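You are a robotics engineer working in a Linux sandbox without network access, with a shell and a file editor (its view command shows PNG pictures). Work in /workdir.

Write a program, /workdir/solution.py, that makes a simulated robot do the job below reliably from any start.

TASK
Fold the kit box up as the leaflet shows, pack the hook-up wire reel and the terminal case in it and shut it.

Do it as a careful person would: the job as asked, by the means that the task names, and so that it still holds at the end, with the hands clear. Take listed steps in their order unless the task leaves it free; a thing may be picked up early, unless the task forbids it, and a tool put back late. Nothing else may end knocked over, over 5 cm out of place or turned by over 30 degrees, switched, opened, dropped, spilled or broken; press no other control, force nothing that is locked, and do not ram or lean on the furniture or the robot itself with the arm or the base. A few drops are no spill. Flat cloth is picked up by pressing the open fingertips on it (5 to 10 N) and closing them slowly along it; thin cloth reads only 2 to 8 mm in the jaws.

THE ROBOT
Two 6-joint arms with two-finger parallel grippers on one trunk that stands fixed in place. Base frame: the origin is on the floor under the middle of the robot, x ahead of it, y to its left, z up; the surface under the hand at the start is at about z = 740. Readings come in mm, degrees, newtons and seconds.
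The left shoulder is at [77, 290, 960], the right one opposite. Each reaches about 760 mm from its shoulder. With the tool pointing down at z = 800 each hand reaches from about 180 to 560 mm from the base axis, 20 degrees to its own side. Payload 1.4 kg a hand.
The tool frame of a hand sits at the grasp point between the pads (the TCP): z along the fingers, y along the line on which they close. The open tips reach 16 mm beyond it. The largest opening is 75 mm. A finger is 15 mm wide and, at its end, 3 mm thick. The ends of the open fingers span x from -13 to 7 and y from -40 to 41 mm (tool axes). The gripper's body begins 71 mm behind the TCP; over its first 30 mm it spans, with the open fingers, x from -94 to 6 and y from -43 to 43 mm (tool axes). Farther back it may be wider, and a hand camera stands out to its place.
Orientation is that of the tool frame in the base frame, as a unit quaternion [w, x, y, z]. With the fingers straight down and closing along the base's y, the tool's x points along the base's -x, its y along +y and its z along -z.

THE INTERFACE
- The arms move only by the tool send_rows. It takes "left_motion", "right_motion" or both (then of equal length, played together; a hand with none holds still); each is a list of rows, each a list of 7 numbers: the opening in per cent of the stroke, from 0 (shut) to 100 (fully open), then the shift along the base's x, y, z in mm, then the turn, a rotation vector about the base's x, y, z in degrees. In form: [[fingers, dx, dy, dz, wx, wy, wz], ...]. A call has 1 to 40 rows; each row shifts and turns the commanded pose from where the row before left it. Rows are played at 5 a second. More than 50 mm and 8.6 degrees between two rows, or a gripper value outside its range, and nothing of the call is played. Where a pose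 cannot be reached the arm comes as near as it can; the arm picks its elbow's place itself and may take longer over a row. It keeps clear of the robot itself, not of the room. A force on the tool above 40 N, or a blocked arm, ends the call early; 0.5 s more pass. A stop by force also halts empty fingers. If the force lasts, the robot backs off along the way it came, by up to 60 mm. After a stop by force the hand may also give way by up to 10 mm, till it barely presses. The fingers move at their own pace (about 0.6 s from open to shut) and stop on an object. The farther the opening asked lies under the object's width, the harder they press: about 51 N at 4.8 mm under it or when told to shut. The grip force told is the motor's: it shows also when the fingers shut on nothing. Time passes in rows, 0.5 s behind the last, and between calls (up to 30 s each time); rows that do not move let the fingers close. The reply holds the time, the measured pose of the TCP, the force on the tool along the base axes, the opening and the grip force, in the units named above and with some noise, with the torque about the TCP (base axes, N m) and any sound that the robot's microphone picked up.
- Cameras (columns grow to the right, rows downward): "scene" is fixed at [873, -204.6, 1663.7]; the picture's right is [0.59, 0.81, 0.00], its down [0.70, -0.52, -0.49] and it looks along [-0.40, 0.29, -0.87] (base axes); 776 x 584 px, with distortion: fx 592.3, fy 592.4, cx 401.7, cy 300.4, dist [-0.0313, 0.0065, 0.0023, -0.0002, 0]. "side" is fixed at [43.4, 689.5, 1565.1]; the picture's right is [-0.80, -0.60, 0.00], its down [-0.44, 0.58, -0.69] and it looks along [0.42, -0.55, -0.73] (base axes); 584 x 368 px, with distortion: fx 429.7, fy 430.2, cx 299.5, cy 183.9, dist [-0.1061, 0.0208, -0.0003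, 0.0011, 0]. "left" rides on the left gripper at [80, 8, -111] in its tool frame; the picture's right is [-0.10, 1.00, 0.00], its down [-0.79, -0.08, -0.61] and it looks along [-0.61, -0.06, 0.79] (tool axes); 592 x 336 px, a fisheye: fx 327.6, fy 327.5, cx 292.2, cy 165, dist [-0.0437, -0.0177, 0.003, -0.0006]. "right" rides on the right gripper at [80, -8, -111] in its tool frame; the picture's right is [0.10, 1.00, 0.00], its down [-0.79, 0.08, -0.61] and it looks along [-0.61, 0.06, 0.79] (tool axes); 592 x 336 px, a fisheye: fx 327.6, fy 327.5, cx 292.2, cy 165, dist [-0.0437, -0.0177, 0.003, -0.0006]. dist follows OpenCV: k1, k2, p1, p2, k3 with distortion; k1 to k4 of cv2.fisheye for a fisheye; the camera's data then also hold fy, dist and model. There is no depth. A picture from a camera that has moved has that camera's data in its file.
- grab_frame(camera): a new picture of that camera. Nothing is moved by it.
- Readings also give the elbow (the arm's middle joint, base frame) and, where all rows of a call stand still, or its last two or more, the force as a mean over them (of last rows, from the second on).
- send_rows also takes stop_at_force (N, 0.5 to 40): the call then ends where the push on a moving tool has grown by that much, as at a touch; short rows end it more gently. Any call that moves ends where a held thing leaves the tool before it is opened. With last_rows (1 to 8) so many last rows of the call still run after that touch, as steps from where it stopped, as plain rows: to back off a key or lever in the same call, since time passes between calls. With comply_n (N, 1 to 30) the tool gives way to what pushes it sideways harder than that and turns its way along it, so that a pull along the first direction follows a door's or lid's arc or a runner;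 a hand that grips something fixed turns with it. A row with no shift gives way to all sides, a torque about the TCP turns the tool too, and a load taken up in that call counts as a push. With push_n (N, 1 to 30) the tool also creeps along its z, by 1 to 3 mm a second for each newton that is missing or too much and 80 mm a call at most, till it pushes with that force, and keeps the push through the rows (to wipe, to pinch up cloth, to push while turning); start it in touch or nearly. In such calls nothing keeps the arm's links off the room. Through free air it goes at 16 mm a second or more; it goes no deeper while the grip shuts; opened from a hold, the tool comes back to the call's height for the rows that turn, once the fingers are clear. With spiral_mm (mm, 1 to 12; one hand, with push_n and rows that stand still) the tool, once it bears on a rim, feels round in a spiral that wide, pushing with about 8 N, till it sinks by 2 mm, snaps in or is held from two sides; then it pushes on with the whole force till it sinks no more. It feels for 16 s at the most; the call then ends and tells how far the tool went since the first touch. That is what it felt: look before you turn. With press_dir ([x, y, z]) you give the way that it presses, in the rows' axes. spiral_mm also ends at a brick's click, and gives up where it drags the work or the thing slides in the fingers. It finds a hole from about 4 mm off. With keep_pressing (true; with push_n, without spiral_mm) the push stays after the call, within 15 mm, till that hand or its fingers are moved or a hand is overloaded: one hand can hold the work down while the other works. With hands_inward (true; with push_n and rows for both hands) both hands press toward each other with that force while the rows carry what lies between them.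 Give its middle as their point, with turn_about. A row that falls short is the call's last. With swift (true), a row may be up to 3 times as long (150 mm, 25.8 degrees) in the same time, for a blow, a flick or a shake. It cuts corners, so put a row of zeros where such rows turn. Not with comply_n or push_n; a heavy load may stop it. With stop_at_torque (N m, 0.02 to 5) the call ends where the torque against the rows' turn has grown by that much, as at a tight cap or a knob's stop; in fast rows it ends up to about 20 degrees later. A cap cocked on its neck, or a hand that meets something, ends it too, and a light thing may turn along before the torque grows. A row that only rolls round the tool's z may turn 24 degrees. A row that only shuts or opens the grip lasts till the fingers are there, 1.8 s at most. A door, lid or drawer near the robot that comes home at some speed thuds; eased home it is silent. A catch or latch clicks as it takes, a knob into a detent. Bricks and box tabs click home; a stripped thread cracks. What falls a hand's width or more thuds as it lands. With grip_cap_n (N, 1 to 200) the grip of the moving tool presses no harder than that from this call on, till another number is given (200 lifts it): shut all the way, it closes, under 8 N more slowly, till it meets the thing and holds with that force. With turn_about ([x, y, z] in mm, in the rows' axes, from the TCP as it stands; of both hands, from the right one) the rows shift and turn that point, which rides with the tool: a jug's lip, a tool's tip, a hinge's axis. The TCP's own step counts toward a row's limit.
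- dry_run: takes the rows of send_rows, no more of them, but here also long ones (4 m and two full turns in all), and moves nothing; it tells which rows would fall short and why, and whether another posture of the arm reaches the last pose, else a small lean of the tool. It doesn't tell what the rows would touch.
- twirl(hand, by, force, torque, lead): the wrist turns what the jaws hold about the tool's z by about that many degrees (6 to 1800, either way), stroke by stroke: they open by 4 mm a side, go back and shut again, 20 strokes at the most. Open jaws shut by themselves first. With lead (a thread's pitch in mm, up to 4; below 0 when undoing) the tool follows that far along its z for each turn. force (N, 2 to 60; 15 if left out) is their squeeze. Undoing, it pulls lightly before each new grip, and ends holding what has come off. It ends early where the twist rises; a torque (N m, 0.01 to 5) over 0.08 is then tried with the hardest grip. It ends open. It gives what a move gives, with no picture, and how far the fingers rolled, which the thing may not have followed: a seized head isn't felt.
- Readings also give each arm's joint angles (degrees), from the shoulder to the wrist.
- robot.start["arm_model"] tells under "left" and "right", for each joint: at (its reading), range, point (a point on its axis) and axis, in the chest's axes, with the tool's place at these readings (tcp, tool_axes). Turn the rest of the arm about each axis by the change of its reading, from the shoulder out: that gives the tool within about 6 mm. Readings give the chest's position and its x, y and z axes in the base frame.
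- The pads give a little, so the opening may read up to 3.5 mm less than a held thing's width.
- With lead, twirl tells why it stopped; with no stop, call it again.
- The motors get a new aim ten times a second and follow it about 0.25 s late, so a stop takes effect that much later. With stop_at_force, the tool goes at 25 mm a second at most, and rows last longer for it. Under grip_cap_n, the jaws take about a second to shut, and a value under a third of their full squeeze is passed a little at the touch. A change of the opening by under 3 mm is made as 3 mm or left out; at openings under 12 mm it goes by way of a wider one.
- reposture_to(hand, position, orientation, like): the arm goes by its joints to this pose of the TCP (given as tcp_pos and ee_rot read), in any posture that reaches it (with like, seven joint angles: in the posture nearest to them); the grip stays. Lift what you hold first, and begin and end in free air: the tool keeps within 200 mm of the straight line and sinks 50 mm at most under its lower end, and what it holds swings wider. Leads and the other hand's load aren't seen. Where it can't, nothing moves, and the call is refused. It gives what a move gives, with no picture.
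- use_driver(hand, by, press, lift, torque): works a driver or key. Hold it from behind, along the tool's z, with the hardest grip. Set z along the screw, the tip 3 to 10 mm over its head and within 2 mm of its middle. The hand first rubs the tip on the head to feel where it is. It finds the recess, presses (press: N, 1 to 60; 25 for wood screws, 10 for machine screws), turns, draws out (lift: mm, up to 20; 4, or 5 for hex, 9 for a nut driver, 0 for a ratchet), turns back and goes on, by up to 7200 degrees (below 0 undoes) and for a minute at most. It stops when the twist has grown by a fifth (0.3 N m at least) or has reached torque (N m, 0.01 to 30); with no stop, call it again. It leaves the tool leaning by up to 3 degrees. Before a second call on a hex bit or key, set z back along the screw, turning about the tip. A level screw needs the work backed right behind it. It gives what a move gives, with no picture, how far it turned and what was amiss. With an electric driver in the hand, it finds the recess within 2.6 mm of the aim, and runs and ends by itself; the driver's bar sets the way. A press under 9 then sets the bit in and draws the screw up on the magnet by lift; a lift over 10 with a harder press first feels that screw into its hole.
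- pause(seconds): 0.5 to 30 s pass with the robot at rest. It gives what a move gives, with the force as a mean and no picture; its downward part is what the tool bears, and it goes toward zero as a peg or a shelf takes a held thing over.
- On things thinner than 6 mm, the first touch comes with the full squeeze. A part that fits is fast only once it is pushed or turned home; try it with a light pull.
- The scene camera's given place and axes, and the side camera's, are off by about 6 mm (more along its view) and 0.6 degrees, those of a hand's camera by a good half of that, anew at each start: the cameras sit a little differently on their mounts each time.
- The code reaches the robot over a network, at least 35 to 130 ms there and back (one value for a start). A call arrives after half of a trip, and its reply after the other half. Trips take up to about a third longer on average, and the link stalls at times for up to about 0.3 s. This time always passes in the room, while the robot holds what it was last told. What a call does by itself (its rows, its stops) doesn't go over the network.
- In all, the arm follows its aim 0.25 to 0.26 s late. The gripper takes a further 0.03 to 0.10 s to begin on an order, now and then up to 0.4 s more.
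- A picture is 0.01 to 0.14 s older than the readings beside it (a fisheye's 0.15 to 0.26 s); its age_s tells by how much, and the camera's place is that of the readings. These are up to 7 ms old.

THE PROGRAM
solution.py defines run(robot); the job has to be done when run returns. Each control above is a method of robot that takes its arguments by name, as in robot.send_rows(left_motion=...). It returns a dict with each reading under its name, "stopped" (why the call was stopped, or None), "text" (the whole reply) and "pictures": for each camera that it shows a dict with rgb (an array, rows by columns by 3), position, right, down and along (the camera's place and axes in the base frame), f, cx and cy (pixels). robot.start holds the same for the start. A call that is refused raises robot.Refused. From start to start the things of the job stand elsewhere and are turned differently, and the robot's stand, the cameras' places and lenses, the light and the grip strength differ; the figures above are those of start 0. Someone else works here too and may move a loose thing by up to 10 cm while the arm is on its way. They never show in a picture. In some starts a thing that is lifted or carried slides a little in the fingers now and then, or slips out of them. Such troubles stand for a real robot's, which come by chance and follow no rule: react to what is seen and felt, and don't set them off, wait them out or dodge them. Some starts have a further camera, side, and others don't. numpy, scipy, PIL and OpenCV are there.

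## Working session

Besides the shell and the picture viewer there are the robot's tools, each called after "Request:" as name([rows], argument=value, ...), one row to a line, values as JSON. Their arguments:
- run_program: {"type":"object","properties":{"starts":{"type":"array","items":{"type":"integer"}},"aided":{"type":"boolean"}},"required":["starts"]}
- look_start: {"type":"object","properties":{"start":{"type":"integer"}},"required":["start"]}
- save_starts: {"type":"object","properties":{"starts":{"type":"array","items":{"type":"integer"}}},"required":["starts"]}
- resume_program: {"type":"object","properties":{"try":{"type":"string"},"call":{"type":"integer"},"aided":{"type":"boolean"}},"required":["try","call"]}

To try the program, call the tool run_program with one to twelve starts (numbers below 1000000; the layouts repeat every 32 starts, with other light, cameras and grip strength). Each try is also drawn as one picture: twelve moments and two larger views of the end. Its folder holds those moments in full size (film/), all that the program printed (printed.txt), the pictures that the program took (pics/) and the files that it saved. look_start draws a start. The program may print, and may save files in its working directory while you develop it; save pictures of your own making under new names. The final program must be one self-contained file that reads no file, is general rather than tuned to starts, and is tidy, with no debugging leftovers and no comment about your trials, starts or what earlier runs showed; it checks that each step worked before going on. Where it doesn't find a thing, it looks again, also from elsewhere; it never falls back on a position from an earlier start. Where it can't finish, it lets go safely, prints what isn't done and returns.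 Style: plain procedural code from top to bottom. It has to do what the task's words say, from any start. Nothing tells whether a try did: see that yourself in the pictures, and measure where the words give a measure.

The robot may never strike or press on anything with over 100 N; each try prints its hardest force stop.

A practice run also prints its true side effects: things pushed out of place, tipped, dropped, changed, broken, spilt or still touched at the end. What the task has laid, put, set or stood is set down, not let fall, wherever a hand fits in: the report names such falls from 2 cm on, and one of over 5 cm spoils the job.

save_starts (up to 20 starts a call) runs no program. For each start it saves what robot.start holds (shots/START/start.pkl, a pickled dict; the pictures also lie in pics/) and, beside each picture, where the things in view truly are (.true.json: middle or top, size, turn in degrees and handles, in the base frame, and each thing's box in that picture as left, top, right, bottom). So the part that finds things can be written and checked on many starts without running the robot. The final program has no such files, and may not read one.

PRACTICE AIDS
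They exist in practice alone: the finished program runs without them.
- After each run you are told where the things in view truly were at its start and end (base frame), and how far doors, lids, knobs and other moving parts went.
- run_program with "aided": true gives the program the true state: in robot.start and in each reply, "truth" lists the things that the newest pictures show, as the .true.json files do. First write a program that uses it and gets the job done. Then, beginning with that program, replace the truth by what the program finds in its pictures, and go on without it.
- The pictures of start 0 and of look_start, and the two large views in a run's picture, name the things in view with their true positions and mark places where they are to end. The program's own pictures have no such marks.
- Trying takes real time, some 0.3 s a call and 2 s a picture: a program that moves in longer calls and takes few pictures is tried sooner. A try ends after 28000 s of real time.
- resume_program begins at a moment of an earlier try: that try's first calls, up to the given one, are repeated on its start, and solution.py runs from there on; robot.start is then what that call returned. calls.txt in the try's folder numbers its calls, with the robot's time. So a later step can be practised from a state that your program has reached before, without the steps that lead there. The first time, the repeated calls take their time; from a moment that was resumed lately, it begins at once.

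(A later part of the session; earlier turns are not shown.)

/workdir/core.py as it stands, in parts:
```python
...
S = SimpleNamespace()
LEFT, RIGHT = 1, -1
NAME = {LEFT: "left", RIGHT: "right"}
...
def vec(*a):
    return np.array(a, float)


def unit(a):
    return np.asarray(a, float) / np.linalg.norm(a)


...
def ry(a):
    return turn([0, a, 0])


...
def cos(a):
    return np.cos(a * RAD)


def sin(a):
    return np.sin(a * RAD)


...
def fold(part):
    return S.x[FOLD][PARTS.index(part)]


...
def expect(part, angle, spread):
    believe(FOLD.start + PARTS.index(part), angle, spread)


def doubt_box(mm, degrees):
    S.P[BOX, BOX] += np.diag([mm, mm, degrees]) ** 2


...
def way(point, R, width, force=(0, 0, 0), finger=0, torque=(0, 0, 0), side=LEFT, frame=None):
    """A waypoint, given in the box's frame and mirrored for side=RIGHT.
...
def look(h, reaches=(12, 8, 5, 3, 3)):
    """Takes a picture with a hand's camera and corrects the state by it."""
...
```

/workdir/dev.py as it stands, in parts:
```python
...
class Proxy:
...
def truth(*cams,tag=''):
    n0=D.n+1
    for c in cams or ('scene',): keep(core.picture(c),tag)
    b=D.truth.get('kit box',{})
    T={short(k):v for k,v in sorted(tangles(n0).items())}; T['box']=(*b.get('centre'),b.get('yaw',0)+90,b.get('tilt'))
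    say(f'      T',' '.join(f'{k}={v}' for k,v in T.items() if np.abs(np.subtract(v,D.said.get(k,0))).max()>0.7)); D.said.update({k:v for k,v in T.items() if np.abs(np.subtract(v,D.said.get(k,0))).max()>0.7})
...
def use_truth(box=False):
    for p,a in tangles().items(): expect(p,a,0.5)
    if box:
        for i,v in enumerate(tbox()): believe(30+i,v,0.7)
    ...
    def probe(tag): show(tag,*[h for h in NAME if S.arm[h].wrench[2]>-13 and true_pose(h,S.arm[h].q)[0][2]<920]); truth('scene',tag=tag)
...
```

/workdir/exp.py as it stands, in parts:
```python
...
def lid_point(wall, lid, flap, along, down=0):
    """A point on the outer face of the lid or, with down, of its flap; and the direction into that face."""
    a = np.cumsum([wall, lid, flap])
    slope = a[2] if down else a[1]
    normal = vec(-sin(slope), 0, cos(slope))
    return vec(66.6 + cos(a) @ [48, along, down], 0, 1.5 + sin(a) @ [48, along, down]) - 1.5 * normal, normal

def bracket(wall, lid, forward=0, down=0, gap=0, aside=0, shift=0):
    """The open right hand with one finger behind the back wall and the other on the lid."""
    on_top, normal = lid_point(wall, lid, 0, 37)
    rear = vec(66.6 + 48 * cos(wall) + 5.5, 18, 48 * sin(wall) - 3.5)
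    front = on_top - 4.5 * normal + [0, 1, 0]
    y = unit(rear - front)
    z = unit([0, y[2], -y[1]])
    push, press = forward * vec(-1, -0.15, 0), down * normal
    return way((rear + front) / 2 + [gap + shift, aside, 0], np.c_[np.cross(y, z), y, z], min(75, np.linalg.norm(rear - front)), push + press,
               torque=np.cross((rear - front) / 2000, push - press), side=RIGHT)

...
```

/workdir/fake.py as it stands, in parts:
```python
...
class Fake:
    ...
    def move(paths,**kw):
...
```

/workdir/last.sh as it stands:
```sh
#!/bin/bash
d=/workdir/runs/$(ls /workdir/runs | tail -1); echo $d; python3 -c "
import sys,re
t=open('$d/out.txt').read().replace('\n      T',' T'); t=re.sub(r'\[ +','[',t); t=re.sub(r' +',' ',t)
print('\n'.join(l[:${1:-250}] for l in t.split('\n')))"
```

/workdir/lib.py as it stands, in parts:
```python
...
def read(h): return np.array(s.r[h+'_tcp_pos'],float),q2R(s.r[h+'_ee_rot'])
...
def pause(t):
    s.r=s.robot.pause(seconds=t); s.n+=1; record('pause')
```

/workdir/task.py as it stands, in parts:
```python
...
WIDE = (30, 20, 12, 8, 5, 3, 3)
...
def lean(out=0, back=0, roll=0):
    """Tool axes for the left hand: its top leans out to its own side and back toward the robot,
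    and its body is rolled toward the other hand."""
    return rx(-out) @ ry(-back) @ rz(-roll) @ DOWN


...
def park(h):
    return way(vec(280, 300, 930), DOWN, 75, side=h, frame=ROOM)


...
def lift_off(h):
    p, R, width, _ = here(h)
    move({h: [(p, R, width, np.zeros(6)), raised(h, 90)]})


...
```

View /workdir/v.png

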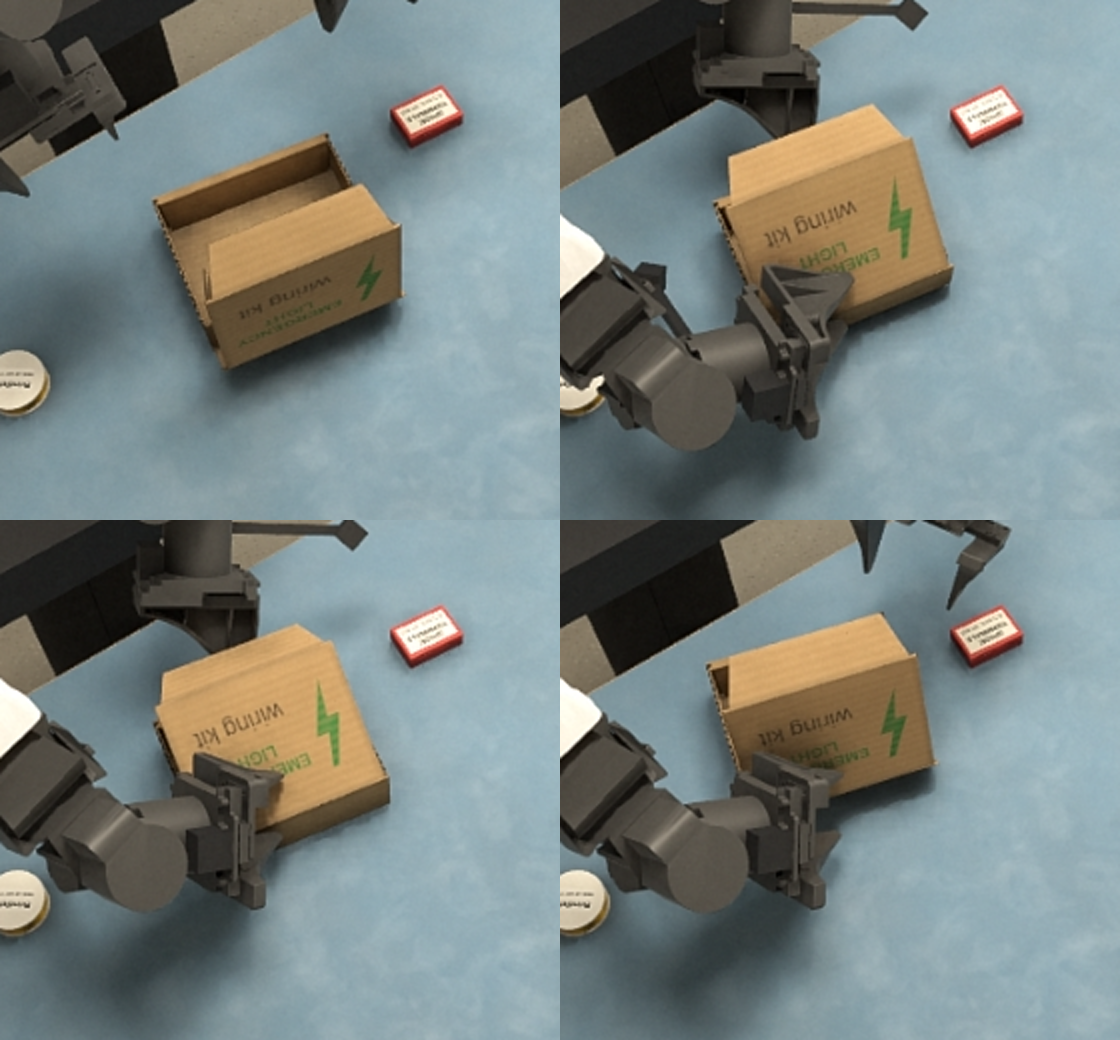

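```bash
cd /workdir && cat fk.py fake.py clear.py scan.py
```

```text
"""python3 fk.py state name... : offline check of functions in exp.py"""
import sys,fake,task,exp,os
from core import *
fake.install('all' if os.environ.get('V') else True); fake.preset(fake.STATE.get(sys.argv[1],{}))
exp.truth=exp.show=lambda *a,**k:None; exp.move=task.move; exp.look=task.look; exp.read_joints=task.read_joints
task.move({h:[task.park(h)] for h in NAME})
exec(os.environ.get('X',''),vars(exp))
for n in sys.argv[2:]: (getattr(exp,n))()
"""offline check of reach and clearance: python3 fake.py first_step [last_step]"""
import sys,pickle,traceback,os
import core,task,clear
from core import *
np.set_printoptions(precision=0,suppress=True,linewidth=200)
class Fake:
    start=pickle.load(open('/workdir/shots/0/start.pkl','rb'))
    def send_rows(s,**kw): return s.start
    pause=reposture_to=send_rows
LOG=[]; CM={}
def install(verbose=True,offs=None):
    set_up(Fake()); S.x[BOX]=task.BENCH
    if offs is not None: S.x[:30]=offs
    core.read_joints=task.read_joints=lambda h: S.arm[h].q
    task.look=lambda *a,**k: None; task.find_fingertips=lambda c: True
    for h in NAME: CM[h]=S.arm[h].q
    rows0,move0=core.rows_to,core.move
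    def rows(h,*a):
        r=rows0(h,*a); CM[h]=inverse(h,*S.arm[h].sent,S.arm[h].q)[0]; LOG.append((h,dict(CM),{k:(S.arm[k].q.copy(),S.arm[k].width) for k in NAME})); return r
    def move(paths,**kw):
        LOG.clear(); fr=sys._getframe(1); r=move0(paths,**kw); g=(999,); lim=(999,); low=(999,); box=(999,); plat=(999,)
        o,B=box_frame(); Rs,ts=panel_frames(S.x[FOLD])
        for h,cm,tr in LOG[::-2]:
            C={k:clear.cloud(k,cm[k],tr[k][1]) for k in NAME}; g=min(g,clear.gap(C[1],C[-1]))
            c=C[h]; d=np.hypot(np.maximum(c[:,0]-150,0),np.maximum(c[:,2]-850,0))-c[:,3]+20*(c[:,4]>=2); plat=min(plat,(round(d.min()),clear.PART[int(c[d.argmin(),4])]))
            m=np.minimum(cm[h]-S.arm[h].range[:,0],S.arm[h].range[:,1]-cm[h]); lim=min(lim,(round(m.min()),NAME[h][0],int(m.argmin())+1))
            T=clear.cloud(h,tr[h][0],tr[h][1]); T=T[T[:,4]>0]; z=T[:,2]-T[:,3]-TABLE; low=min(low,(round(z.min()),clear.PART[int(T[z.argmin(),4])]))
            X=(T[:,:3]-o)@B
            for k,H in enumerate(HULLS):
                L=(X-ts[k])@Rs[k]; d=np.hypot(np.maximum((L[:,:2]@H[:,:2].T-H[:,2]).max(1),0),L[:,2])-T[:,3]-1.5
                box=min(box,(round(d.min()),clear.PART[int(T[d.argmin(),4])],PARTS[k]))
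        if verbose=='all' or g[0]<45 or lim[0]<15 or low[0]<25 or box[0]<10 or plat[0]<50: print(f'{fr.f_code.co_name}:{fr.f_lineno} gap',g,'lim',lim,'low',low,'box',box,'plat',plat)
        return r
    core.rows_to=rows; task.move=move
STATE={'fold_ears':{'side':84},'raise_front':{'side':84,'ear':72},'raise_back':{'side':90,'front ear':90,'back ear':85,'front wall':90,'wall top':90,'inner wall':90}}
def preset(d):
    for k,a in d.items():
        for p in PARTS:
            if p==k or (p.endswith(k) and k in('side','ear','front ear','back ear','wing')): expect(p,a,1)
if __name__=='__main__':
    install('all' if os.environ.get('V') else True); preset(STATE.get(sys.argv[1],{}))
    task.move({h:[task.park(h)] for h in NAME})
    exec(os.environ.get('X',''),vars(task))
    for n in sys.argv[1:]: getattr(task,n)()
from core import *
from scipy.spatial import cKDTree
def grid(x,y,z,s=8):
    g=[np.linspace(a,b,max(2,int((b-a)/s)+1)) for a,b in (x,y,z)]; P=np.stack(np.meshgrid(*g),-1).reshape(-1,3)
    on=np.any([np.isclose(P[:,i],a)|np.isclose(P[:,i],b) for i,(a,b) in enumerate((x,y,z))],0); return P[on]
def finger(w):
    P=[]
    for d in np.arange(0,88,4.):
        lo=max(-94,-5.5-0.76*d-0.25*max(0,d-20)); th=3+0.28*d
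        for x in np.linspace(lo,6,max(2,int((6-lo)/6))):
            t=3+(th-3)*min(1,(x-lo)/25)
            for sg in (1,-1): P+=[(x,sg*w/2,16-d),(x,sg*min(w/2+t,max(43,w/2+12)),16-d)]
    return np.array(P)
BODY=grid((-94,6),(-43,43),(-101,-71))
def cloud(h,q,w,pose=None):
    t,R,P,A=joint_frames(h,q)
    L=[(finger(w),0,0),(BODY,0,1),(np.array([(-44,0,z) for z in (-115,-130,-150)]),33,2),(np.array([(80,8*h,-111)])+np.outer([0,8],[.61,0,-.79]),20,3),(np.linspace((0,0,-140),(80,8*h,-125),10),6,4)]
    out=[np.c_[X@R.T+t,np.full(len(X),r),np.full(len(X),k)] for X,r,k in L]
    for a,b,r,k in ((P[5],P[4],36,5),(P[4],P[3],38,6),(P[3],P[2],36,7)):
        X=np.linspace(a,b,8 if k<7 else 20); out.append(np.c_[X,np.full(len(X),r),np.full(len(X),k)])
    for i,k in ((3,6),(4,5)):
        X=P[i]+np.outer([-15,15],A[i]); out.append(np.c_[X,np.full(2,36),np.full(2,k)])
    return np.vstack(out)
PART=['finger','body','motor','cam','stick','w5','w4','fore']
def gap(A,B):
    best=(1e9,)
    for k in np.unique(B[:,4]):
        b=B[B[:,4]==k]; d,_=cKDTree(b[:,:3]).query(A[:,:3]); d=d-A[:,3]-b[0,3]; i=d.argmin()
        best=min(best,(round(d[i]),PART[int(A[i,4])],PART[int(k)]))
    return best
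if __name__=='__main__':
    import pickle,re,collections
    G=collections.defaultdict(list)
    for run,n in (('014',37),('015',15)):
        out,S.arm=pickle.load(open(f'runs/{run}_start0/dry.pkl','rb'))
        for P,t in out:
            if 'other arm' not in t: continue
            k=int(re.search(r'row (\d+)',t).group(1)); C={}
            for h in NAME:
                (a,b,e),w=P[h]; C[h]=cloud(h,inverse(h,b[0]+(e[0]-b[0])*(k-2.4)/n,b[1],S.arm[h].q)[0],w)
            g=gap(C[1],C[-1]); G[tuple(sorted(g[1:]))].append(g[0])
    for k,v in sorted(G.items()): print(k,len(v),np.percentile(v,[0,25,50,75,100]))
import fake,task,exp,clear
from task import *
fake.install(False); fake.preset(fake.STATE['raise_back'])
Q0={h:S.arm[h].q.copy() for h in NAME}
def ik(h,w,q=None):
    q=Q0[h] if q is None else q
    p0,R0,_=forward(h,q)
    for t in np.linspace(0,1,8)[1:]:
        q,m=inverse(h,p0+(w[0]-p0)*t,turn(turn_of(w[1]@R0.T)*t)@R0,q)
    return q,m
def check(ws,qs=None,who=None):
    qs=qs or {}; r={}; out={}
    for h,w in ws.items(): r[h]=ik(h,w,qs.get(h))
    C={h:clear.cloud(h,r[h][0],ws[h][2]) for h in ws}
    if len(ws)>1: out['gap']=clear.gap(C[1],C[-1])
    o,B=box_frame(); Rs,ts=panel_frames(S.x[FOLD])
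    for h in who or ws:
        q=r[h][0]; m=np.minimum(q-S.arm[h].range[:,0],S.arm[h].range[:,1]-q); c=C[h]
        d=np.hypot(np.maximum(c[:,0]-150,0),np.maximum(c[:,2]-850,0))-c[:,3]+20*(c[:,4]>=2)
        T=c[c[:,4]>0]; X=(T[:,:3]-o)@B; box=(999,)
        for k,H in enumerate(HULLS):
            L=(X-ts[k])@Rs[k]; e=np.hypot(np.maximum((L[:,:2]@H[:,:2].T-H[:,2]).max(1),0),L[:,2])-T[:,3]-1.5
            box=min(box,(round(e.min()),clear.PART[int(T[e.argmin(),4])],PARTS[k]))
        out[NAME[h][0]]=('miss' if r[h][1]>2 else '',round(m.min()),int(m.argmin())+1,'plat',round(d.min()),'low',round((T[:,2]-T[:,3]).min()-TABLE),box)
    return out,{h:r[h][0] for h in ws}
```

```bash
cd /workdir && cat >> exp.py <<'E'

def bracket(wall, lid, forward=0, down=0, gap=0, aside=0, s=60):
    """The open right hand with one finger behind the back wall and the other on the lid."""
    on_top, normal = lid_point(wall, lid, 0, s)
    rear = vec(66.6 + 42 * cos(wall) + 5.5, 22, 42 * sin(wall) - 2)
    front = on_top - 4.5 * normal + [0, 0, 0]
    y = unit(rear - front)
    z = unit([0, y[2], -y[1]])
    push, press = forward * vec(-1, -0.15, 0), down * normal
    return way((rear + front) / 2 + [gap, aside, 0], np.c_[np.cross(y, z), y, z], min(75, np.linalg.norm(rear - front)), push + press,
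               torque=np.cross((rear - front) / 2000, push - press), side=RIGHT)

def lower_lid():
    h = LEFT
    wall0, lid0 = fold("back wall"), fold("lid")
    def stop(push=0, gap=0, height=0):
        return way(vec(-70.5 - gap, -10, 30 + height), ry(-55) @ lean(out=15, roll=90), 0, (push, 0, 0))
    task.move({h: [stop(gap=25, height=60), stop(gap=12)], -h: [way(vec(60, 170, 130), lean(out=50), 60, side=-h), bracket(wall0, lid0, gap=20, aside=110, s=37)]}, spin=8)
    task.move({h: [stop()], -h: [bracket(wall0, lid0, gap=14, s=37)]}, speed=15, rest=1); task.probe('behind')
    for stage in ([(wall0, lid0, 0, 0, 37), (58, lid0, 1.3, 0, 37), (72, lid0, 2, 0, 40)], [(82, lid0, 2.6, 0, 48), (88, lid0 + 2, 3, 0, 54)], [(87, 58, 2, 1, 58)], [(85, 70, 0.5, 2, 60)]):
        task.move({-h: [bracket(*s[:4], s=s[4]) for s in stage], h: [stop(s[2] + 0.4 * s[3]) for s in stage]}, speed=6, rest=1); task.probe(str(stage[-1]))
    task.move({h: [stop(), stop(gap=8)], -h: [bracket(85, 70, 0, 2.2)] * 2}, speed=4, rest=1); task.probe('let go')
    S.robot.pause(seconds=3); task.probe('waited')
    task.move({h: [stop(gap=40)]}, rest=1)

def tuck_flap():
    h = LEFT
    flap0 = fold("lid flap")
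    R = ry(-15) @ lean(out=40, roll=90)
    def sweep(flap, force=0, gap=0, height=0):
        edge = lid_point(85, 70, flap, 123, 40)[0]
        return way(edge + [-3.5 - gap, -6, height - 5], R, 0, force * vec(1, -0.15, np.interp(flap, [60, 90], [-0.25, 0])))
    task.move({h: [sweep(flap0, gap=30, height=-10), sweep(flap0, gap=12)]}, spin=8, rest=1); task.probe('ready')
    for stage in ([(flap0, 0), (62, 2), (75, 2.8)], [(90, 3.7), (108, 4.8)]):
        task.move({h: [sweep(*s) for s in stage], -h: [bracket(85, 70, s[1], 2.2 + 0.2 * s[1]) for s in stage]}, speed=4, rest=1)
        task.probe(str(stage[-1]))
    for lid, down in ((74, 6), (79, 7)):
        task.move({h: [sweep(106, 5)], -h: [bracket(87, lid, 5 - 0.3 * down, down)]}, speed=3, spin=2, rest=1)
        task.probe(f'lid {lid}')
    task.move({h: [sweep(102, gap=14, height=2), sweep(102, gap=40, height=30)], -h: [bracket(87, 79, 0, 5)] * 2}, speed=10, rest=1); task.probe('off')
    task.move({-h: [bracket(89, 90, 0, 9)]}, speed=3, spin=2, rest=2); task.probe('pressed')
    S.robot.pause(seconds=6)
    task.move({-h: [bracket(89, 90), bracket(89, 80, gap=10)]}, rest=2); task.probe('end')
    lift_off(-h); task.probe('free')
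    task.move({h: [park(h)] for h in NAME})
    S.robot.pause(seconds=25); truth('scene', 'side')
E
X="S.x[BOX]=410,-5,-12; use_truth=lambda *a:0; [expect(p,a,1) for p,a in (('back wall',45),('lid',45),('lid flap',49),('left lid wing',103),('right lid wing',103))]" V=1 python3 fk.py raise_back lower_lid tuck_flap
```

```text
<module>:6 gap (187, 'w5', 'w5') lim (18, 'r', 4) low (277, 'body') box (226, 'body', 'front wall') plat (148, 'finger')
lower_lid:290 gap (210, 'finger', 'finger') lim (22, 'r', 4) low (42, 'body') box (85, 'body', 'lid flap') plat (155, 'finger')
lower_lid:291 gap (148, 'finger', 'cam') lim (27, 'r', 5) low (42, 'body') box (11, 'body', 'lid') plat (249, 'cam')
lower_lid:293 gap (117, 'body', 'cam') lim (32, 'l', 3) low (42, 'body') box (66, 'cam', 'left side') plat (43, 'motor')
lower_lid:293 gap (80, 'finger', 'finger') lim (32, 'l', 3) low (42, 'body') box (66, 'cam', 'left side') plat (48, 'motor')
lower_lid:293 gap (70, 'finger', 'finger') lim (32, 'l', 3) low (42, 'body') box (66, 'cam', 'left side') plat (48, 'motor')
lower_lid:293 gap (75, 'finger', 'finger') lim (32, 'l', 3) low (42, 'body') box (66, 'cam', 'left side') plat (46, 'motor')
lower_lid:294 gap (84, 'finger', 'finger') lim (40, 'r', 5) low (41, 'cam') box (-1, 'body', 'lid') plat (220, 'cam')
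lower_lid:296 gap (119, 'finger', 'finger') lim (26, 'l', 3) low (42, 'body') box (106, 'body', 'front wall') plat (1, 'body')
tuck_flap:305 gap (91, 'finger', 'finger') lim (25, 'l', 3) low (58, 'body') box (63, 'cam', 'front wall') plat (9, 'body')
tuck_flap:307 gap (20, 'finger', 'finger') lim (37, 'r', 5) low (41, 'cam') box (-1, 'body', 'lid') plat (199, 'cam')
tuck_flap:307 gap (1, 'finger', 'finger') lim (36, 'r', 5) low (41, 'cam') box (-1, 'body', 'lid') plat (185, 'cam')
tuck_flap:310 gap (1, 'finger', 'finger') lim (38, 'r', 5) low (42, 'cam') box (-1, 'body', 'lid') plat (185, 'cam')
tuck_flap:310 gap (7, 'finger', 'finger') lim (43, 'r', 5) low (47, 'cam') box (-4, 'motor', 'right lid wing') plat (186, 'cam')
tuck_flap:312 gap (22, 'finger', 'finger') lim (47, 'r', 5) low (51, 'cam') box (-4, 'motor', 'right lid wing') plat (202, 'cam')
tuck_flap:313 gap (87, 'finger', 'finger') lim (51, 'r', 5) low (57, 'cam') box (-23, 'w5', 'lid flap') plat (216, 'cam')
tuck_flap:315 gap (89, 'finger', 'finger') lim (47, 'r', 5) low (57, 'cam') box (-23, 'w5', 'lid flap') plat (235, 'cam')
lift_off:86 gap (99, 'body', 'finger') lim (47, 'r', 5) low (57, 'cam') box (-8, 'motor', 'lid flap') plat (240, 'cam')
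tuck_flap:317 gap (102, 'body', 'finger') lim (20, 'r', 4) low (156, 'cam') box (32, 'body', 'lid flap') plat (145, 'finger')
```

```bash
cd /workdir && python3 - <<'E'
s=open('exp.py').read()
i=s.rindex('def bracket')
a,b=s[:i],s[i:]
b=b.replace('aside=0, s=60','aside=0, s=46').replace('+ 5.5, 22, 42 * sin(wall) - 2)','+ 5.5, 20, 44 * sin(wall) - 2)').replace('front = on_top - 4.5 * normal + [0, 0, 0]','front = on_top - 4.5 * normal + [0, 1, 0]')
b=b.replace('0, 40)], [(82, lid0, 2.6, 0, 48), (88, lid0 + 2, 3, 0, 54)], [(87, 58, 2, 1, 58)], [(85, 70, 0.5, 2, 60)]','0, 40)], [(82, lid0, 2.6, 0, 44), (88, lid0 + 2, 3, 0, 46)], [(87, 58, 2, 1.3, 46)], [(85, 70, 0.5, 2.6, 46)]')
b=b.replace('bracket(85, 70, 0, 2.2)','bracket(85, 70, 0, 2.8)').replace('2.2 + 0.2 * s[1]','2.8 + 0.25 * s[1]').replace('task.move({h: [stop(gap=40)]}, rest=1)','task.move({h: [stop(gap=18, height=25)]}, rest=1)')
b=b.replace('[-3.5 - gap, -6, height - 5]','[-3.5 - gap, 4, height - 5]').replace('sweep(flap0, gap=30, height=-10)','sweep(flap0, gap=18, height=-5)').replace('((74, 6), (79, 7))','((74, 8), (79, 9))').replace('bracket(89, 90, 0, 9)','bracket(89, 90, 0, 11)').replace('bracket(87, 79, 0, 5)','bracket(87, 79, 0, 6)')
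open('exp.py','w').write(a+b)
E
X="S.x[BOX]=410,-5,-12; use_truth=lambda *a:0; [expect(p,a,1) for p,a in (('back wall',45),('lid',45),('lid flap',49),('left lid wing',103),('right lid wing',103))]" V=1 python3 fk.py raise_back lower_lid tuck_flap | cut -c1-170; python3 clear.py
```

```text
<module>:6 gap (187, 'w5', 'w5') lim (18, 'r', 4) low (277, 'body') box (226, 'body', 'front wall') plat (148, 'finger')
lower_lid:290 gap (210, 'finger', 'finger') lim (22, 'r', 4) low (38, 'body') box (87, 'body', 'lid flap') plat (155, 'finger')
lower_lid:291 gap (147, 'finger', 'cam') lim (24, 'r', 5) low (38, 'body') box (12, 'body', 'lid') plat (249, 'cam')
lower_lid:293 gap (118, 'finger', 'cam') lim (32, 'l', 3) low (42, 'body') box (66, 'cam', 'left side') plat (43, 'motor')
lower_lid:293 gap (81, 'finger', 'finger') lim (32, 'l', 3) low (42, 'body') box (66, 'cam', 'left side') plat (48, 'motor')
lower_lid:293 gap (74, 'finger', 'finger') lim (32, 'l', 3) low (42, 'body') box (66, 'cam', 'left side') plat (49, 'motor')
lower_lid:293 gap (77, 'finger', 'finger') lim (32, 'l', 3) low (42, 'body') box (66, 'cam', 'left side') plat (46, 'motor')
lower_lid:294 gap (88, 'finger', 'finger') lim (41, 'r', 5) low (45, 'cam') box (-2, 'motor', 'right lid wing') plat (221, 'cam')
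lower_lid:296 gap (101, 'finger', 'finger') lim (28, 'l', 3) low (67, 'body') box (85, 'cam', 'left side') plat (22, 'body')
tuck_flap:305 gap (99, 'finger', 'finger') lim (27, 'l', 3) low (79, 'body') box (63, 'cam', 'front wall') plat (32, 'body')
tuck_flap:307 gap (35, 'finger', 'finger') lim (39, 'r', 5) low (45, 'cam') box (-3, 'motor', 'right lid wing') plat (200, 'cam')
tuck_flap:307 gap (10, 'finger', 'finger') lim (37, 'r', 5) low (45, 'cam') box (-3, 'motor', 'right lid wing') plat (185, 'cam')
tuck_flap:310 gap (17, 'finger', 'finger') lim (40, 'r', 5) low (46, 'cam') box (-6, 'motor', 'right lid wing') plat (184, 'cam')
tuck_flap:310 gap (28, 'finger', 'finger') lim (46, 'r', 5) low (50, 'cam') box (-8, 'motor', 'right lid wing') plat (185, 'cam')
tuck_flap:312 gap (41, 'finger', 'finger') lim (49, 'r', 5) low (55, 'cam') box (-8, 'motor', 'right lid wing') plat (202, 'cam')
tuck_flap:313 gap (101, 'finger', 'finger') lim (51, 'r', 5) low (58, 'cam') box (-30, 'w5', 'lid flap') plat (215, 'cam')
tuck_flap:315 gap (102, 'finger', 'finger') lim (48, 'r', 5) low (60, 'cam') box (-30, 'w5', 'lid flap') plat (237, 'cam')
lift_off:86 gap (114, 'body', 'finger') lim (48, 'r', 5) low (60, 'cam') box (-14, 'motor', 'lid flap') plat (245, 'cam')
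tuck_flap:317 gap (116, 'body', 'finger') lim (20, 'r', 4) low (160, 'cam') box (31, 'body', 'lid flap') plat (145, 'finger')
('body', 'body') 37 [ 0.  1.  2.  4. 30.]
('body', 'cam') 13 [-16. -13. -12.  -9.  -2.]
('body', 'finger') 30 [ 0.  1.  2.  3. 23.]
('body', 'motor') 45 [-26. -14.  -7.  -2.   1.]
('body', 'stick') 2 [-5.  -4.5 -4.  -3.5 -3. ]
('body', 'w4') 3 [-31.  -27.  -23.   -2.5  18. ]
('body', 'w5') 57 [-35.  -7.  -3.   3.  38.]
('cam', 'cam') 4 [-10.    -7.75  -4.5   -1.25   1.  ]
('cam', 'finger') 6 [-17. -14.  -9.  -4.  -1.]
('cam', 'motor') 10 [-37.   -32.5  -22.5  -19.75 -12.  ]
('cam', 'stick') 4 [-24.   -18.75 -15.   -11.    -5.  ]
('cam', 'w4') 2 [-18.  -17.5 -17.  -16.5 -16. ]
('cam', 'w5') 27 [-25.  -17.5 -10.   -1.   11. ]
('finger', 'finger') 17 [0. 0. 1. 1. 7.]
('finger', 'motor') 13 [-24. -10.  -7.  -3.   2.]
('fore', 'w4') 4 [-29.   -27.5  -22.   -11.75   4.  ]
('fore', 'w5') 3 [-12.   -3.    6.   10.5  15. ]
('motor', 'stick') 4 [-26.   -25.25 -22.   -19.   -19.  ]
('motor', 'w5') 4 [ 1.   1.   9.  17.5 19. ]
('stick', 'w5') 2 [-14. -13. -12. -11. -10.]
('w4', 'w5') 27 [-24.   -5.5  -3.    3.5  10. ]
('w5', 'w5') 39 [-23.   0.   8.  12.  22.]
```

Request:
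resume_program(try="040_start0", call=323, aided=true)

```text
start 0: the program ran to its end; ended at 524 s after 2 calls; force stops 0; side effects: none; picture: runs/045_start0/film.png
truly, at the start (base frame, mm): kit box middle [400.0, -46.0, 741.0], turned -103.0 degrees; hook-up wire reel middle [387.0, -248.0, 749.0], turned -128.0 degrees; kit box inside top [401.0, -46.0, 743.0], turned -103.0 degrees; terminal case middle [378.0, 189.0, 749.0], turned -97.0 degrees; kit box right front ear middle [287.0, -129.0, 741.0], turned to -0.0 degrees (shut 90.0, open 0.0); kit box left front ear middle [333.0, 77.0, 741.0], turned to -0.0 degrees (shut 90.0, open 0.0); kit box right side middle [377.0, -149.0, 741.0], turned to -0.0 degrees (shut 90.0, open 0.0); kit box front wall middle [311.0, -26.0, 741.0], turned to -0.0 degrees (shut 90.0, open 0.0); kit box wall top middle [284.0, -20.0, 741.0], turned to -0.0 degrees (shut 90.0, open 0.0); kit box inner wall middle [258.0, -14.0, 741.0], turned to 0.0 degrees (shut 90.0, open 0.0); kit box left side middle [423.0, 57.0, 741.0], turned to -0.0 degrees (shut 90.0, open 0.0); kit box right back ear middle [465.0, -169.0, 741.0], turned to 0.0 degrees (shut 90.0, open 0.0); kit box back wall middle [488.0, -66.0, 741.0], turned to -0.0 degrees (shut 90.0, open 0.0); kit box left back ear middle [511.0, 37.0, 741.0], turned to 0.0 degrees (shut 90.0, open 0.0); kit box right lid wing middle [554.0, -178.0, 741.0], turned to 0.0 degrees (shut 90.0, open 0.0); kit box lid middle [572.0, -84.0, 741.0], turned to -0.0 degrees (shut 90.0, open 0.0)
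truly, at the end (base frame, mm): kit box middle [410.0, -5.0, 741.0], turned -102.0 degrees; hook-up wire reel middle [387.0, -248.0, 749.0], turned -128.0 degrees; kit box inside top [411.0, -5.0, 743.0], turned -102.0 degrees; terminal case middle [378.0, 189.0, 749.0], turned -97.0 degrees; kit box wall top middle [347.0, 8.0, 790.0], turned to 90.3 degrees (shut 90.0, open 0.0); kit box front wall middle [344.0, 9.0, 766.0], turned to 89.4 degrees (shut 90.0, open 0.0); kit box inner wall middle [351.0, 7.0, 766.0], turned to 88.9 degrees (shut 90.0, open 0.0); kit box right lid wing middle [477.0, -94.0, 840.0], turned to 103.6 degrees (shut 90.0, open 0.0); kit box right back ear middle [462.0, -72.0, 766.0], turned to 85.7 degrees (shut 90.0, open 0.0); kit box right side middle [393.0, -85.0, 766.0], turned to 89.2 degrees (shut 90.0, open 0.0); kit box left side middle [426.0, 74.0, 766.0], turned to 91.4 degrees (shut 90.0, open 0.0); kit box lid middle [509.0, -26.0, 837.0], turned to 45.3 degrees (shut 90.0, open 0.0); kit box back wall middle [492.0, -22.0, 758.0], turned to 44.4 degrees (shut 90.0, open 0.0); kit box left back ear middle [484.0, 34.0, 765.0], turned to 88.0 degrees (shut 90.0, open 0.0); kit box lid flap middle [494.0, -23.0, 911.0], turned to 50.6 degrees (shut 90.0, open 0.0); kit box left lid wing middle [507.0, 49.0, 840.0], turned to 103.4 degrees (shut 90.0, open 0.0)
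truly, parts that move: kit box right front ear turns from 90 (shut) to 0 (open) degrees: -0 at the start, -0 to -0 on the way, -0 at the end; kit box left front ear turns from 90 (shut) to 0 (open) degrees: -0 at the start, -0 to -0 on the way, -0 at the end; kit box right side turns from 90 (shut) to 0 (open) degrees: -0 at the start, -0 to 89.2 on the way, 89.2 at the end; kit box front wall turns from 90 (shut) to 0 (open) degrees: -0 at the start, -0 to 89.4 on the way, 89.4 at the end; kit box wall top turns from 90 (shut) to 0 (open) degrees: -0 at the start, -0 to 90.3 on the way, 90.3 at the end; kit box inner wall turns from 90 (shut) to 0 (open) degrees: 0 at the start, 0 to 88.9 on the way, 88.9 at the end; kit box left side turns from 90 (shut) to 0 (open) degrees: -0 at the start, -0 to 91.4 on the way, 91.4 at the end; kit box right back ear turns from 90 (shut) to 0 (open) degrees: 0 at the start, 0 to 85.7 on the way, 85.7 at the end
```

```bash
cd /workdir && ./last.sh 260
```

```text
/workdir/runs/045_start0
 T bw=44.4 fw=89.4 iw=88.9 lbe=88.0 llw=103.4 ls=91.4 l=45.3 lf=50.6 rbe=85.7 rlw=103.6 rs=89.2 wt=90.3 box=(410.0, -5.0, 741.0, -12.0, 0)
== checkpoint fixb call 324 t=518.1 cpu=0
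[325] !! ["left hand out of reach, approached as far as the arm can: row 20 (row 20: the arm would meet the robot's body; short by 11.0 mm and 0.0 degrees)"]
f.__name__)
 ~^^
 File "/workdir/exp.py", line 290, in lower_lid
 task.move({h: [stop(gap=25, height=60), stop(gap=12)], -h: [way(vec(60, 170, 130), lean(out=50), 60, side=-h), bracket(wall0, lid0, gap=20, aside=110, s=37)]}, spin=8)
 ~~~~~~~~~^^^^^^^^^^^^^^^^^^^^^^^^^^^^^^^^^^^^^^^^^^^^^^^^^^^^^^^^^^^^^^^^^^^^^^^^^^^^^^^^^^^^^^^^^^^^^^^^^^^^^^^^^^^^^^^^^^^^^^^^^^^^^^^^^^^^^^^^^^^^^^^^^^^^^^^^^^^^^^
 File "/workdir/core.py", line 316, in move
 S.reply = S.robot.send_rows(**{NAME[h] + "_motion": r[first:first + 40] for h, r in rows.items()}, **options)
 ~~~~~~~~~~~~~~~~~^^^^^^^^^^^^^^^^^^^^^^^^^^^^^^^^^^^^^^^^^^^^^^^^^^^^^^^^^^^^^^^^^^^^^^^^^^^^^^^^^^
 File "/workdir/dev.py", line 20, in g
 if 'out of reach' in r['text'] and D.strict: raise RuntimeError('short')
 ^^^^^^^^^^^^^^^^^^^^^^^^^^^
RuntimeError: short
```

```bash
cd /workdir && sed -i 's/LOG\[::-2\]/LOG[::-3]+LOG[-2:]/' fake.py && sed -i 's/ry(-55) @ lean(out=15, roll=90)/ry(-43) @ lean(out=15, roll=90)/; s/stop(gap=25, height=60), stop(gap=12)/stop(gap=16, height=70), stop(gap=12)/' exp.py && X="S.x[BOX]=410,-5,-12; use_truth=lambda *a:0; [expect(p,a,1) for p,a in (('back wall',45),('lid',45),('lid flap',49),('left lid wing',103),('right lid wing',103))]" V=1 python3 fk.py raise_back lower_lid tuck_flap | sed 's/lim.*plat/plat/' | head -14
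```

```text
<module>:6 gap (160, 'w5', 'w5') plat (148, 'finger')
lower_lid:290 gap (200, 'body', 'finger') plat (41, 'body')
lower_lid:291 gap (136, 'body', 'cam') plat (46, 'body')
lower_lid:293 gap (107, 'body', 'cam') plat (56, 'body')
lower_lid:293 gap (76, 'finger', 'finger') plat (65, 'body')
lower_lid:293 gap (68, 'finger', 'finger') plat (65, 'body')
lower_lid:293 gap (71, 'finger', 'finger') plat (61, 'body')
lower_lid:294 gap (88, 'finger', 'finger') plat (44, 'body')
lower_lid:296 gap (98, 'finger', 'finger') plat (38, 'body')
tuck_flap:305 gap (99, 'finger', 'finger') plat (91, 'body')
tuck_flap:307 gap (35, 'finger', 'finger') plat (130, 'body')
tuck_flap:307 gap (10, 'finger', 'finger') plat (162, 'body')
tuck_flap:310 gap (19, 'finger', 'finger') plat (175, 'body')
tuck_flap:310 gap (28, 'finger', 'finger') plat (176, 'body')
```

Request:
resume_program(try="040_start0", call=323, aided=true)

```text
start 0: the program ran to its end; ended at 596 s after 40 calls; force stops 0; side effects: none; picture: runs/046_start0/film.png
truly, at the start (base frame, mm): kit box middle [400.0, -46.0, 741.0], turned -103.0 degrees; hook-up wire reel middle [387.0, -248.0, 749.0], turned -128.0 degrees; kit box inside top [401.0, -46.0, 743.0], turned -103.0 degrees; terminal case middle [378.0, 189.0, 749.0], turned -97.0 degrees; kit box right front ear middle [287.0, -129.0, 741.0], turned to -0.0 degrees (shut 90.0, open 0.0); kit box left front ear middle [333.0, 77.0, 741.0], turned to -0.0 degrees (shut 90.0, open 0.0); kit box right side middle [377.0, -149.0, 741.0], turned to -0.0 degrees (shut 90.0, open 0.0); kit box front wall middle [311.0, -26.0, 741.0], turned to -0.0 degrees (shut 90.0, open 0.0); kit box wall top middle [284.0, -20.0,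 741.0], turned to -0.0 degrees (shut 90.0, open 0.0); kit box inner wall middle [258.0, -14.0, 741.0], turned to 0.0 degrees (shut 90.0, open 0.0); kit box left side middle [423.0, 57.0, 741.0], turned to -0.0 degrees (shut 90.0, open 0.0); kit box right back ear middle [465.0, -169.0, 741.0], turned to 0.0 degrees (shut 90.0, open 0.0); kit box back wall middle [488.0, -66.0, 741.0], turned to -0.0 degrees (shut 90.0, open 0.0); kit box left back ear middle [511.0, 37.0, 741.0], turned to 0.0 degrees (shut 90.0, open 0.0); kit box right lid wing middle [554.0, -178.0, 741.0], turned to 0.0 degrees (shut 90.0, open 0.0); kit box lid middle [572.0, -84.0, 741.0], turned to -0.0 degrees (shut 90.0, open 0.0)
truly, at the end (base frame, mm): kit box middle [396.0, 16.0, 741.0], turned -114.0 degrees; hook-up wire reel middle [387.0, -248.0, 749.0], turned -128.0 degrees; kit box inside top [397.0, 15.0, 743.0], turned -114.0 degrees; terminal case middle [378.0, 189.0, 749.0], turned -97.0 degrees; kit box right lid wing middle [425.0, -77.0, 838.0], turned to 102.8 degrees (shut 90.0, open 0.0); kit box wall top middle [337.0, 42.0, 790.0], turned to 90.2 degrees (shut 90.0, open 0.0); kit box left side middle [428.0, 90.0, 766.0], turned to 91.4 degrees (shut 90.0, open 0.0); kit box right side middle [362.0, -59.0, 766.0], turned to 89.2 degrees (shut 90.0, open 0.0); kit box front wall middle [334.0, 43.0, 766.0], turned to 89.4 degrees (shut 90.0, open 0.0); kit box inner wall middle [341.0, 40.0, 766.0], turned to 88.9 degrees (shut 90.0, open 0.0); kit box left lid wing middle [484.0, 56.0, 838.0], turned to 103.0 degrees (shut 90.0, open 0.0); kit box right back ear middle [433.0, -61.0, 766.0], turned to 86.5 degrees (shut 90.0, open 0.0); kit box lid flap middle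 [442.0, -5.0, 908.0], turned to 47.1 degrees (shut 90.0, open 0.0); kit box lid middle [471.0, -17.0, 839.0], turned to 51.7 degrees (shut 90.0, open 0.0); kit box left back ear middle [476.0, 39.0, 765.0], turned to 88.2 degrees (shut 90.0, open 0.0); kit box back wall middle [470.0, -17.0, 760.0], turned to 51.6 degrees (shut 90.0, open 0.0)
truly, parts that move: kit box right front ear turns from 90 (shut) to 0 (open) degrees: -0 at the start, -0 to -0 on the way, -0 at the end; kit box left front ear turns from 90 (shut) to 0 (open) degrees: -0 at the start, -0 to -0 on the way, -0 at the end; kit box right side turns from 90 (shut) to 0 (open) degrees: -0 at the start, -0 to 89.2 on the way, 89.2 at the end; kit box front wall turns from 90 (shut) to 0 (open) degrees: -0 at the start, -0 to 89.4 on the way, 89.4 at the end; kit box wall top turns from 90 (shut) to 0 (open) degrees: -0 at the start, -0 to 90.3 on the way, 90.2 at the end; kit box inner wall turns from 90 (shut) to 0 (open) degrees: 0 at the start, 0 to 88.9 on the way, 88.9 at the end; kit box left side turns from 90 (shut) to 0 (open) degrees: -0 at the start, -0 to 91.4 on the way, 91.4 at the end; kit box right back ear turns from 90 (shut) to 0 (open) degrees: 0 at the start, 0 to 90.1 on the way, 86.5 at the end
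```

```bash
cd /workdir && ./last.sh 260
```

```text
/workdir/runs/046_start0
 T bw=44.4 fw=89.4 iw=88.9 lbe=88.0 llw=103.4 ls=91.4 l=45.3 lf=50.6 rbe=85.7 rlw=103.6 rs=89.2 wt=90.3 box=(410.0, -5.0, 741.0, -12.0, 0)
== checkpoint fixb call 324 t=518.1 cpu=1
[326] behind l: tip[-71.7 -9.5 29.4] lag[-1.2 0.5 -0.6] F[-0.2 0.8 0.2] w0.0 r: tip[118.1 -11.5 49.5] lag[-0.5 -1. -1. ] F[-2.4 -1.7 -0.3] w47.4 T 
[328] (72, np.float64(45.3), 2, 0, 40) l: tip[-71.4 -8.4 27.6] lag[-0.9 1.6 -2.4] F[-3.4 1.2 0.7] w0.0 r: tip[72.7 -11.6 59.6] lag[-4. -1.1 -3. ] F[1.9 0.4 -0.5] w50.5 T bw=78.3 lbe=89.2 rbe=88.7 box=(411.0, -1.0, 742.0, -16.0, 0)
[330] (88, np.float64(47.3), 3, 0, 46) l: tip[-71. -8. 27.5] lag[-0.5 2. -2.5] F[-4.8 0.8 -0.1] w0.0 r: tip[55.3 -11.2 62.5] lag[-1.4 -0.7 -1.6] F[4.9 -0.8 -0.7] w60.1 T bw=90.5 lbe=90.0 l=50.0 rbe=90.0 box=(412.0, -1.0, 742.0, -17.0, 0)
[332] (87, 58, 2, 1.3, 46) l: tip[-71. -8.1 27.6] lag[-0.5 1.9 -2.4] F[-3.1 1.2 0.8] w0.0 r: tip[52.3 -11.3 59.1] lag[-2.3 -0.8 -2.2] F[3.2 -0.6 0.5] w59.8 T l=60.0 box=(412.0, -1.0, 741.0, -17.0, 0)
[334] (85, 70, 0.5, 2.6, 46) l: tip[-70.9 -8.4 27.5] lag[-0.4 1.6 -2.5] F[-1.8 0.5 0.5] w0.0 r: tip[49.9 -11.3 52.7] lag[-3.8 -0.8 -5.3] F[1.2 -0.4 1.1] w59.8 T l=73.2 box=(412.0, -2.0, 741.0, -17.0, 0)
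[336] let go l: tip[-79.6 -9.9 30.3] lag[-1.1 0.1 0.3] F[1. -1. -0.6] w0.0 r: tip[49.6 -11.6 52.3] lag[-4.1 -1.1 -5.7] F[0.6 -0.7 0.9] w59.8 T 
[338] waited l: tip[-79.6 -9.9 30.3] lag[-1.1 0.1 0.3] F[1. -1. -0.6] w0.0 r: tip[49.6 -11.6 52.3] lag[-4.1 -1.1 -5.7] F[0.6 -0.7 0.9] w59.8 T 
== checkpoint lower_lid call 340 t=540.2 cpu=1
[341] ready l: tip[-94.6 4.4 79.2] lag[-1.7 0.4 -1.1] F[-1.8 0.5 -0.8] w0.0 r: tip[49.5 -11.4 52.4] lag[-4.2 -0.9 -5.6] F[0.7 -0.1 0.7] w59.8 T 
[343] (75, 2.8) l: tip[-67.9 2.9 68.4] lag[3.2 -1.1 1.8] F[-4.4 1.7 0.4] w0.0 r: tip[44.2 -13.3 49.2] lag[-9.5 -2.8 -8.9] F[3.5 -1.1 0.9] w57.4 T bw=86.7 l=84.8 rbe=89.3 box=(404.0, 1.0, 741.0, -18.0, 0)
[345] (108, 4.8) l: tip[-15.4 -2.5 80.4] lag[35.1 -6.5 23.6] F[0.2 0.4 -0.2] w0.0 r: tip[15.4 -12.3 45.2] lag[-38.3 -1.8 -12.9] F[2.5 0.3 2.2] w57.0 T bw=88.7 l=82.8 lf=40.2 rlw=102.8 box=(377.0, 13.0, 741.0, -23.0, 0)
[347] lid 74 l: tip[-15.3 -1.6 82.1] lag[36.6 -5.6 25.1] F[0.7 -0.8 -0.1] w0.0 r: tip[13.6 -14.7 41.9] lag[-37.4 -4.2 -14.1] F[1. -0.2 6.2] w57.4 T bw=90.5 l=85.1 lf=37.2 rbe=90.0 box=(374.0, 14.0, 741.0, -24.0, 0)
[349] lid 79 l: tip[-15.4 -1.7 82.1] lag[36.5 -5.7 25.1] F[1.1 -1. -0.1] w0.0 r: tip[14.3 -14.1 43.1] lag[-35.9 -3.6 -11. ] F[0.2 -1.1 7.9] w57.4 T lf=35.9
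[351] off l: tip[-95.7 4.4 88.7] lag[-1.1 0.4 1. ] F[1.9 0.6 -0.1] w0.0 r: tip[20.2 -14.2 43.1] lag[-29.9 -3.7 -11. ] F[-1.5 0.9 5.3] w57.4 T lf=35.1 box=(374.0, 14.0, 741.0, -23.0, 0)
[353] pressed l: tip[-95.9 4.3 88.6] lag[-1.3 0.3 0.9] F[1.3 -0.1 0.2] w0.0 r: tip[22.2 -12.4 46.1] lag[-25. -1.9 -3. ] F[-2.1 -1.5 14.5] w57.7 T bw=89.4 l=87.1 lf=27.9
[356] end l: tip[-96.4 4.4 88.3] lag[-1.7 0.4 0.6] F[1.2 0.6 0.3] w0.0 r: tip[58.8 -11.7 53.6] lag[0.7 -1.2 0.5] F[-0.2 -0.1 0.1] w57.0 T bw=85.2 l=74.1 lf=43.8 rbe=89.2 box=(392.0, 16.0, 741.0, -23.0, 0)
[358] free l: tip[-96.4 4.4 88.3] lag[-1.8 0.4 0.6] F[1.9 0.2 -0.5] w0.0 r: tip[59.2 -11.9 141.1] lag[1.1 -1.4 -2. ] F[-1.2 -1.7 -1.1] w57.0 T T bw=51.6 lbe=88.2 l=51.7 lf=47.1 rbe=86.5 box=(396.0, 16.0, 741.0, -24.0, 0)
== checkpoint tuck_flap call 363 t=570.5 cpu=2
```

```bash
cd /workdir && python3 - <<'E'
s=open('exp.py').read()
i=s.rindex('def tuck_flap')
a=s[:i].replace("[(87, 58, 2, 1.3, 46)], [(85, 70, 0.5, 2.6, 46)]","[(87, 56, 2, 1.0, 46)], [(85, 66, 0.5, 1.4, 46)]").replace('bracket(85, 70, 0, 2.8)','bracket(85, 66, 0, 1.4)')
b='''def tuck_flap():
    h = LEFT
    R = ry(-15) @ lean(out=40, roll=90)
    task.move({h: [way(vec(-105, 4, 75), R, 0)]}, spin=8, rest=1)
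    expect("back wall", 87, 3); expect("lid", 66, 6); expect("lid flap", 50, 2); doubt_box(3, 3)
    task.look(h, WIDE); task.look(-h); truth('scene'); use_truth(True)
    wall, lid0, flap0 = fold("back wall"), fold("lid"), fold("lid flap")
    def sweep(flap, force=0, gap=0, height=0):
        edge = lid_point(wall, np.interp(flap, [60, 90], [lid0, 155 - wall]), flap, 123, 40)[0]
        return way(edge + [-3.5 - gap, 4, height - 6], R, 0, force * vec(1, -0.15, np.interp(flap, [60, 90], [-0.2, -0.05])))
    task.move({h: [sweep(flap0, gap=12)]}, spin=8, rest=1); task.probe('ready')
    for stage in ([(flap0, 0), (58, 1.2)], [(66, 1.8), (75, 2.5)], [(90, 3.5)], [(108, 4.5)]):
        task.move({h: [sweep(*s) for s in stage], -h: [bracket(85, 66, s[1], 1.4) for s in stage]}, speed=4, rest=1)
        task.probe(str(stage[-1]))
    for lid, down in ((72, 4), (79, 7)):
        task.move({h: [sweep(106, 4.5)], -h: [bracket(87, lid, 4.5 - 0.3 * down, down)]}, speed=3, spin=2, rest=1)
        task.probe(f'lid {lid}')
    task.move({h: [sweep(102, gap=14, height=2), sweep(102, gap=40, height=30)], -h: [bracket(87, 79, 0, 5)] * 2}, speed=10, rest=1); task.probe('off')
    task.move({-h: [bracket(89, 90, 0, 9)]}, speed=3, spin=2, rest=2); task.probe('pressed')
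    S.robot.pause(seconds=6)
    task.move({-h: [bracket(89, 90), bracket(89, 80, gap=10)]}, rest=2); task.probe('end')
    lift_off(-h); task.probe('free')
    task.move({h: [park(h)] for h in NAME})
    S.robot.pause(seconds=25); truth('scene', 'side')
'''
open('exp.py','w').write(a+b)
E
```

```text
(no output)
```

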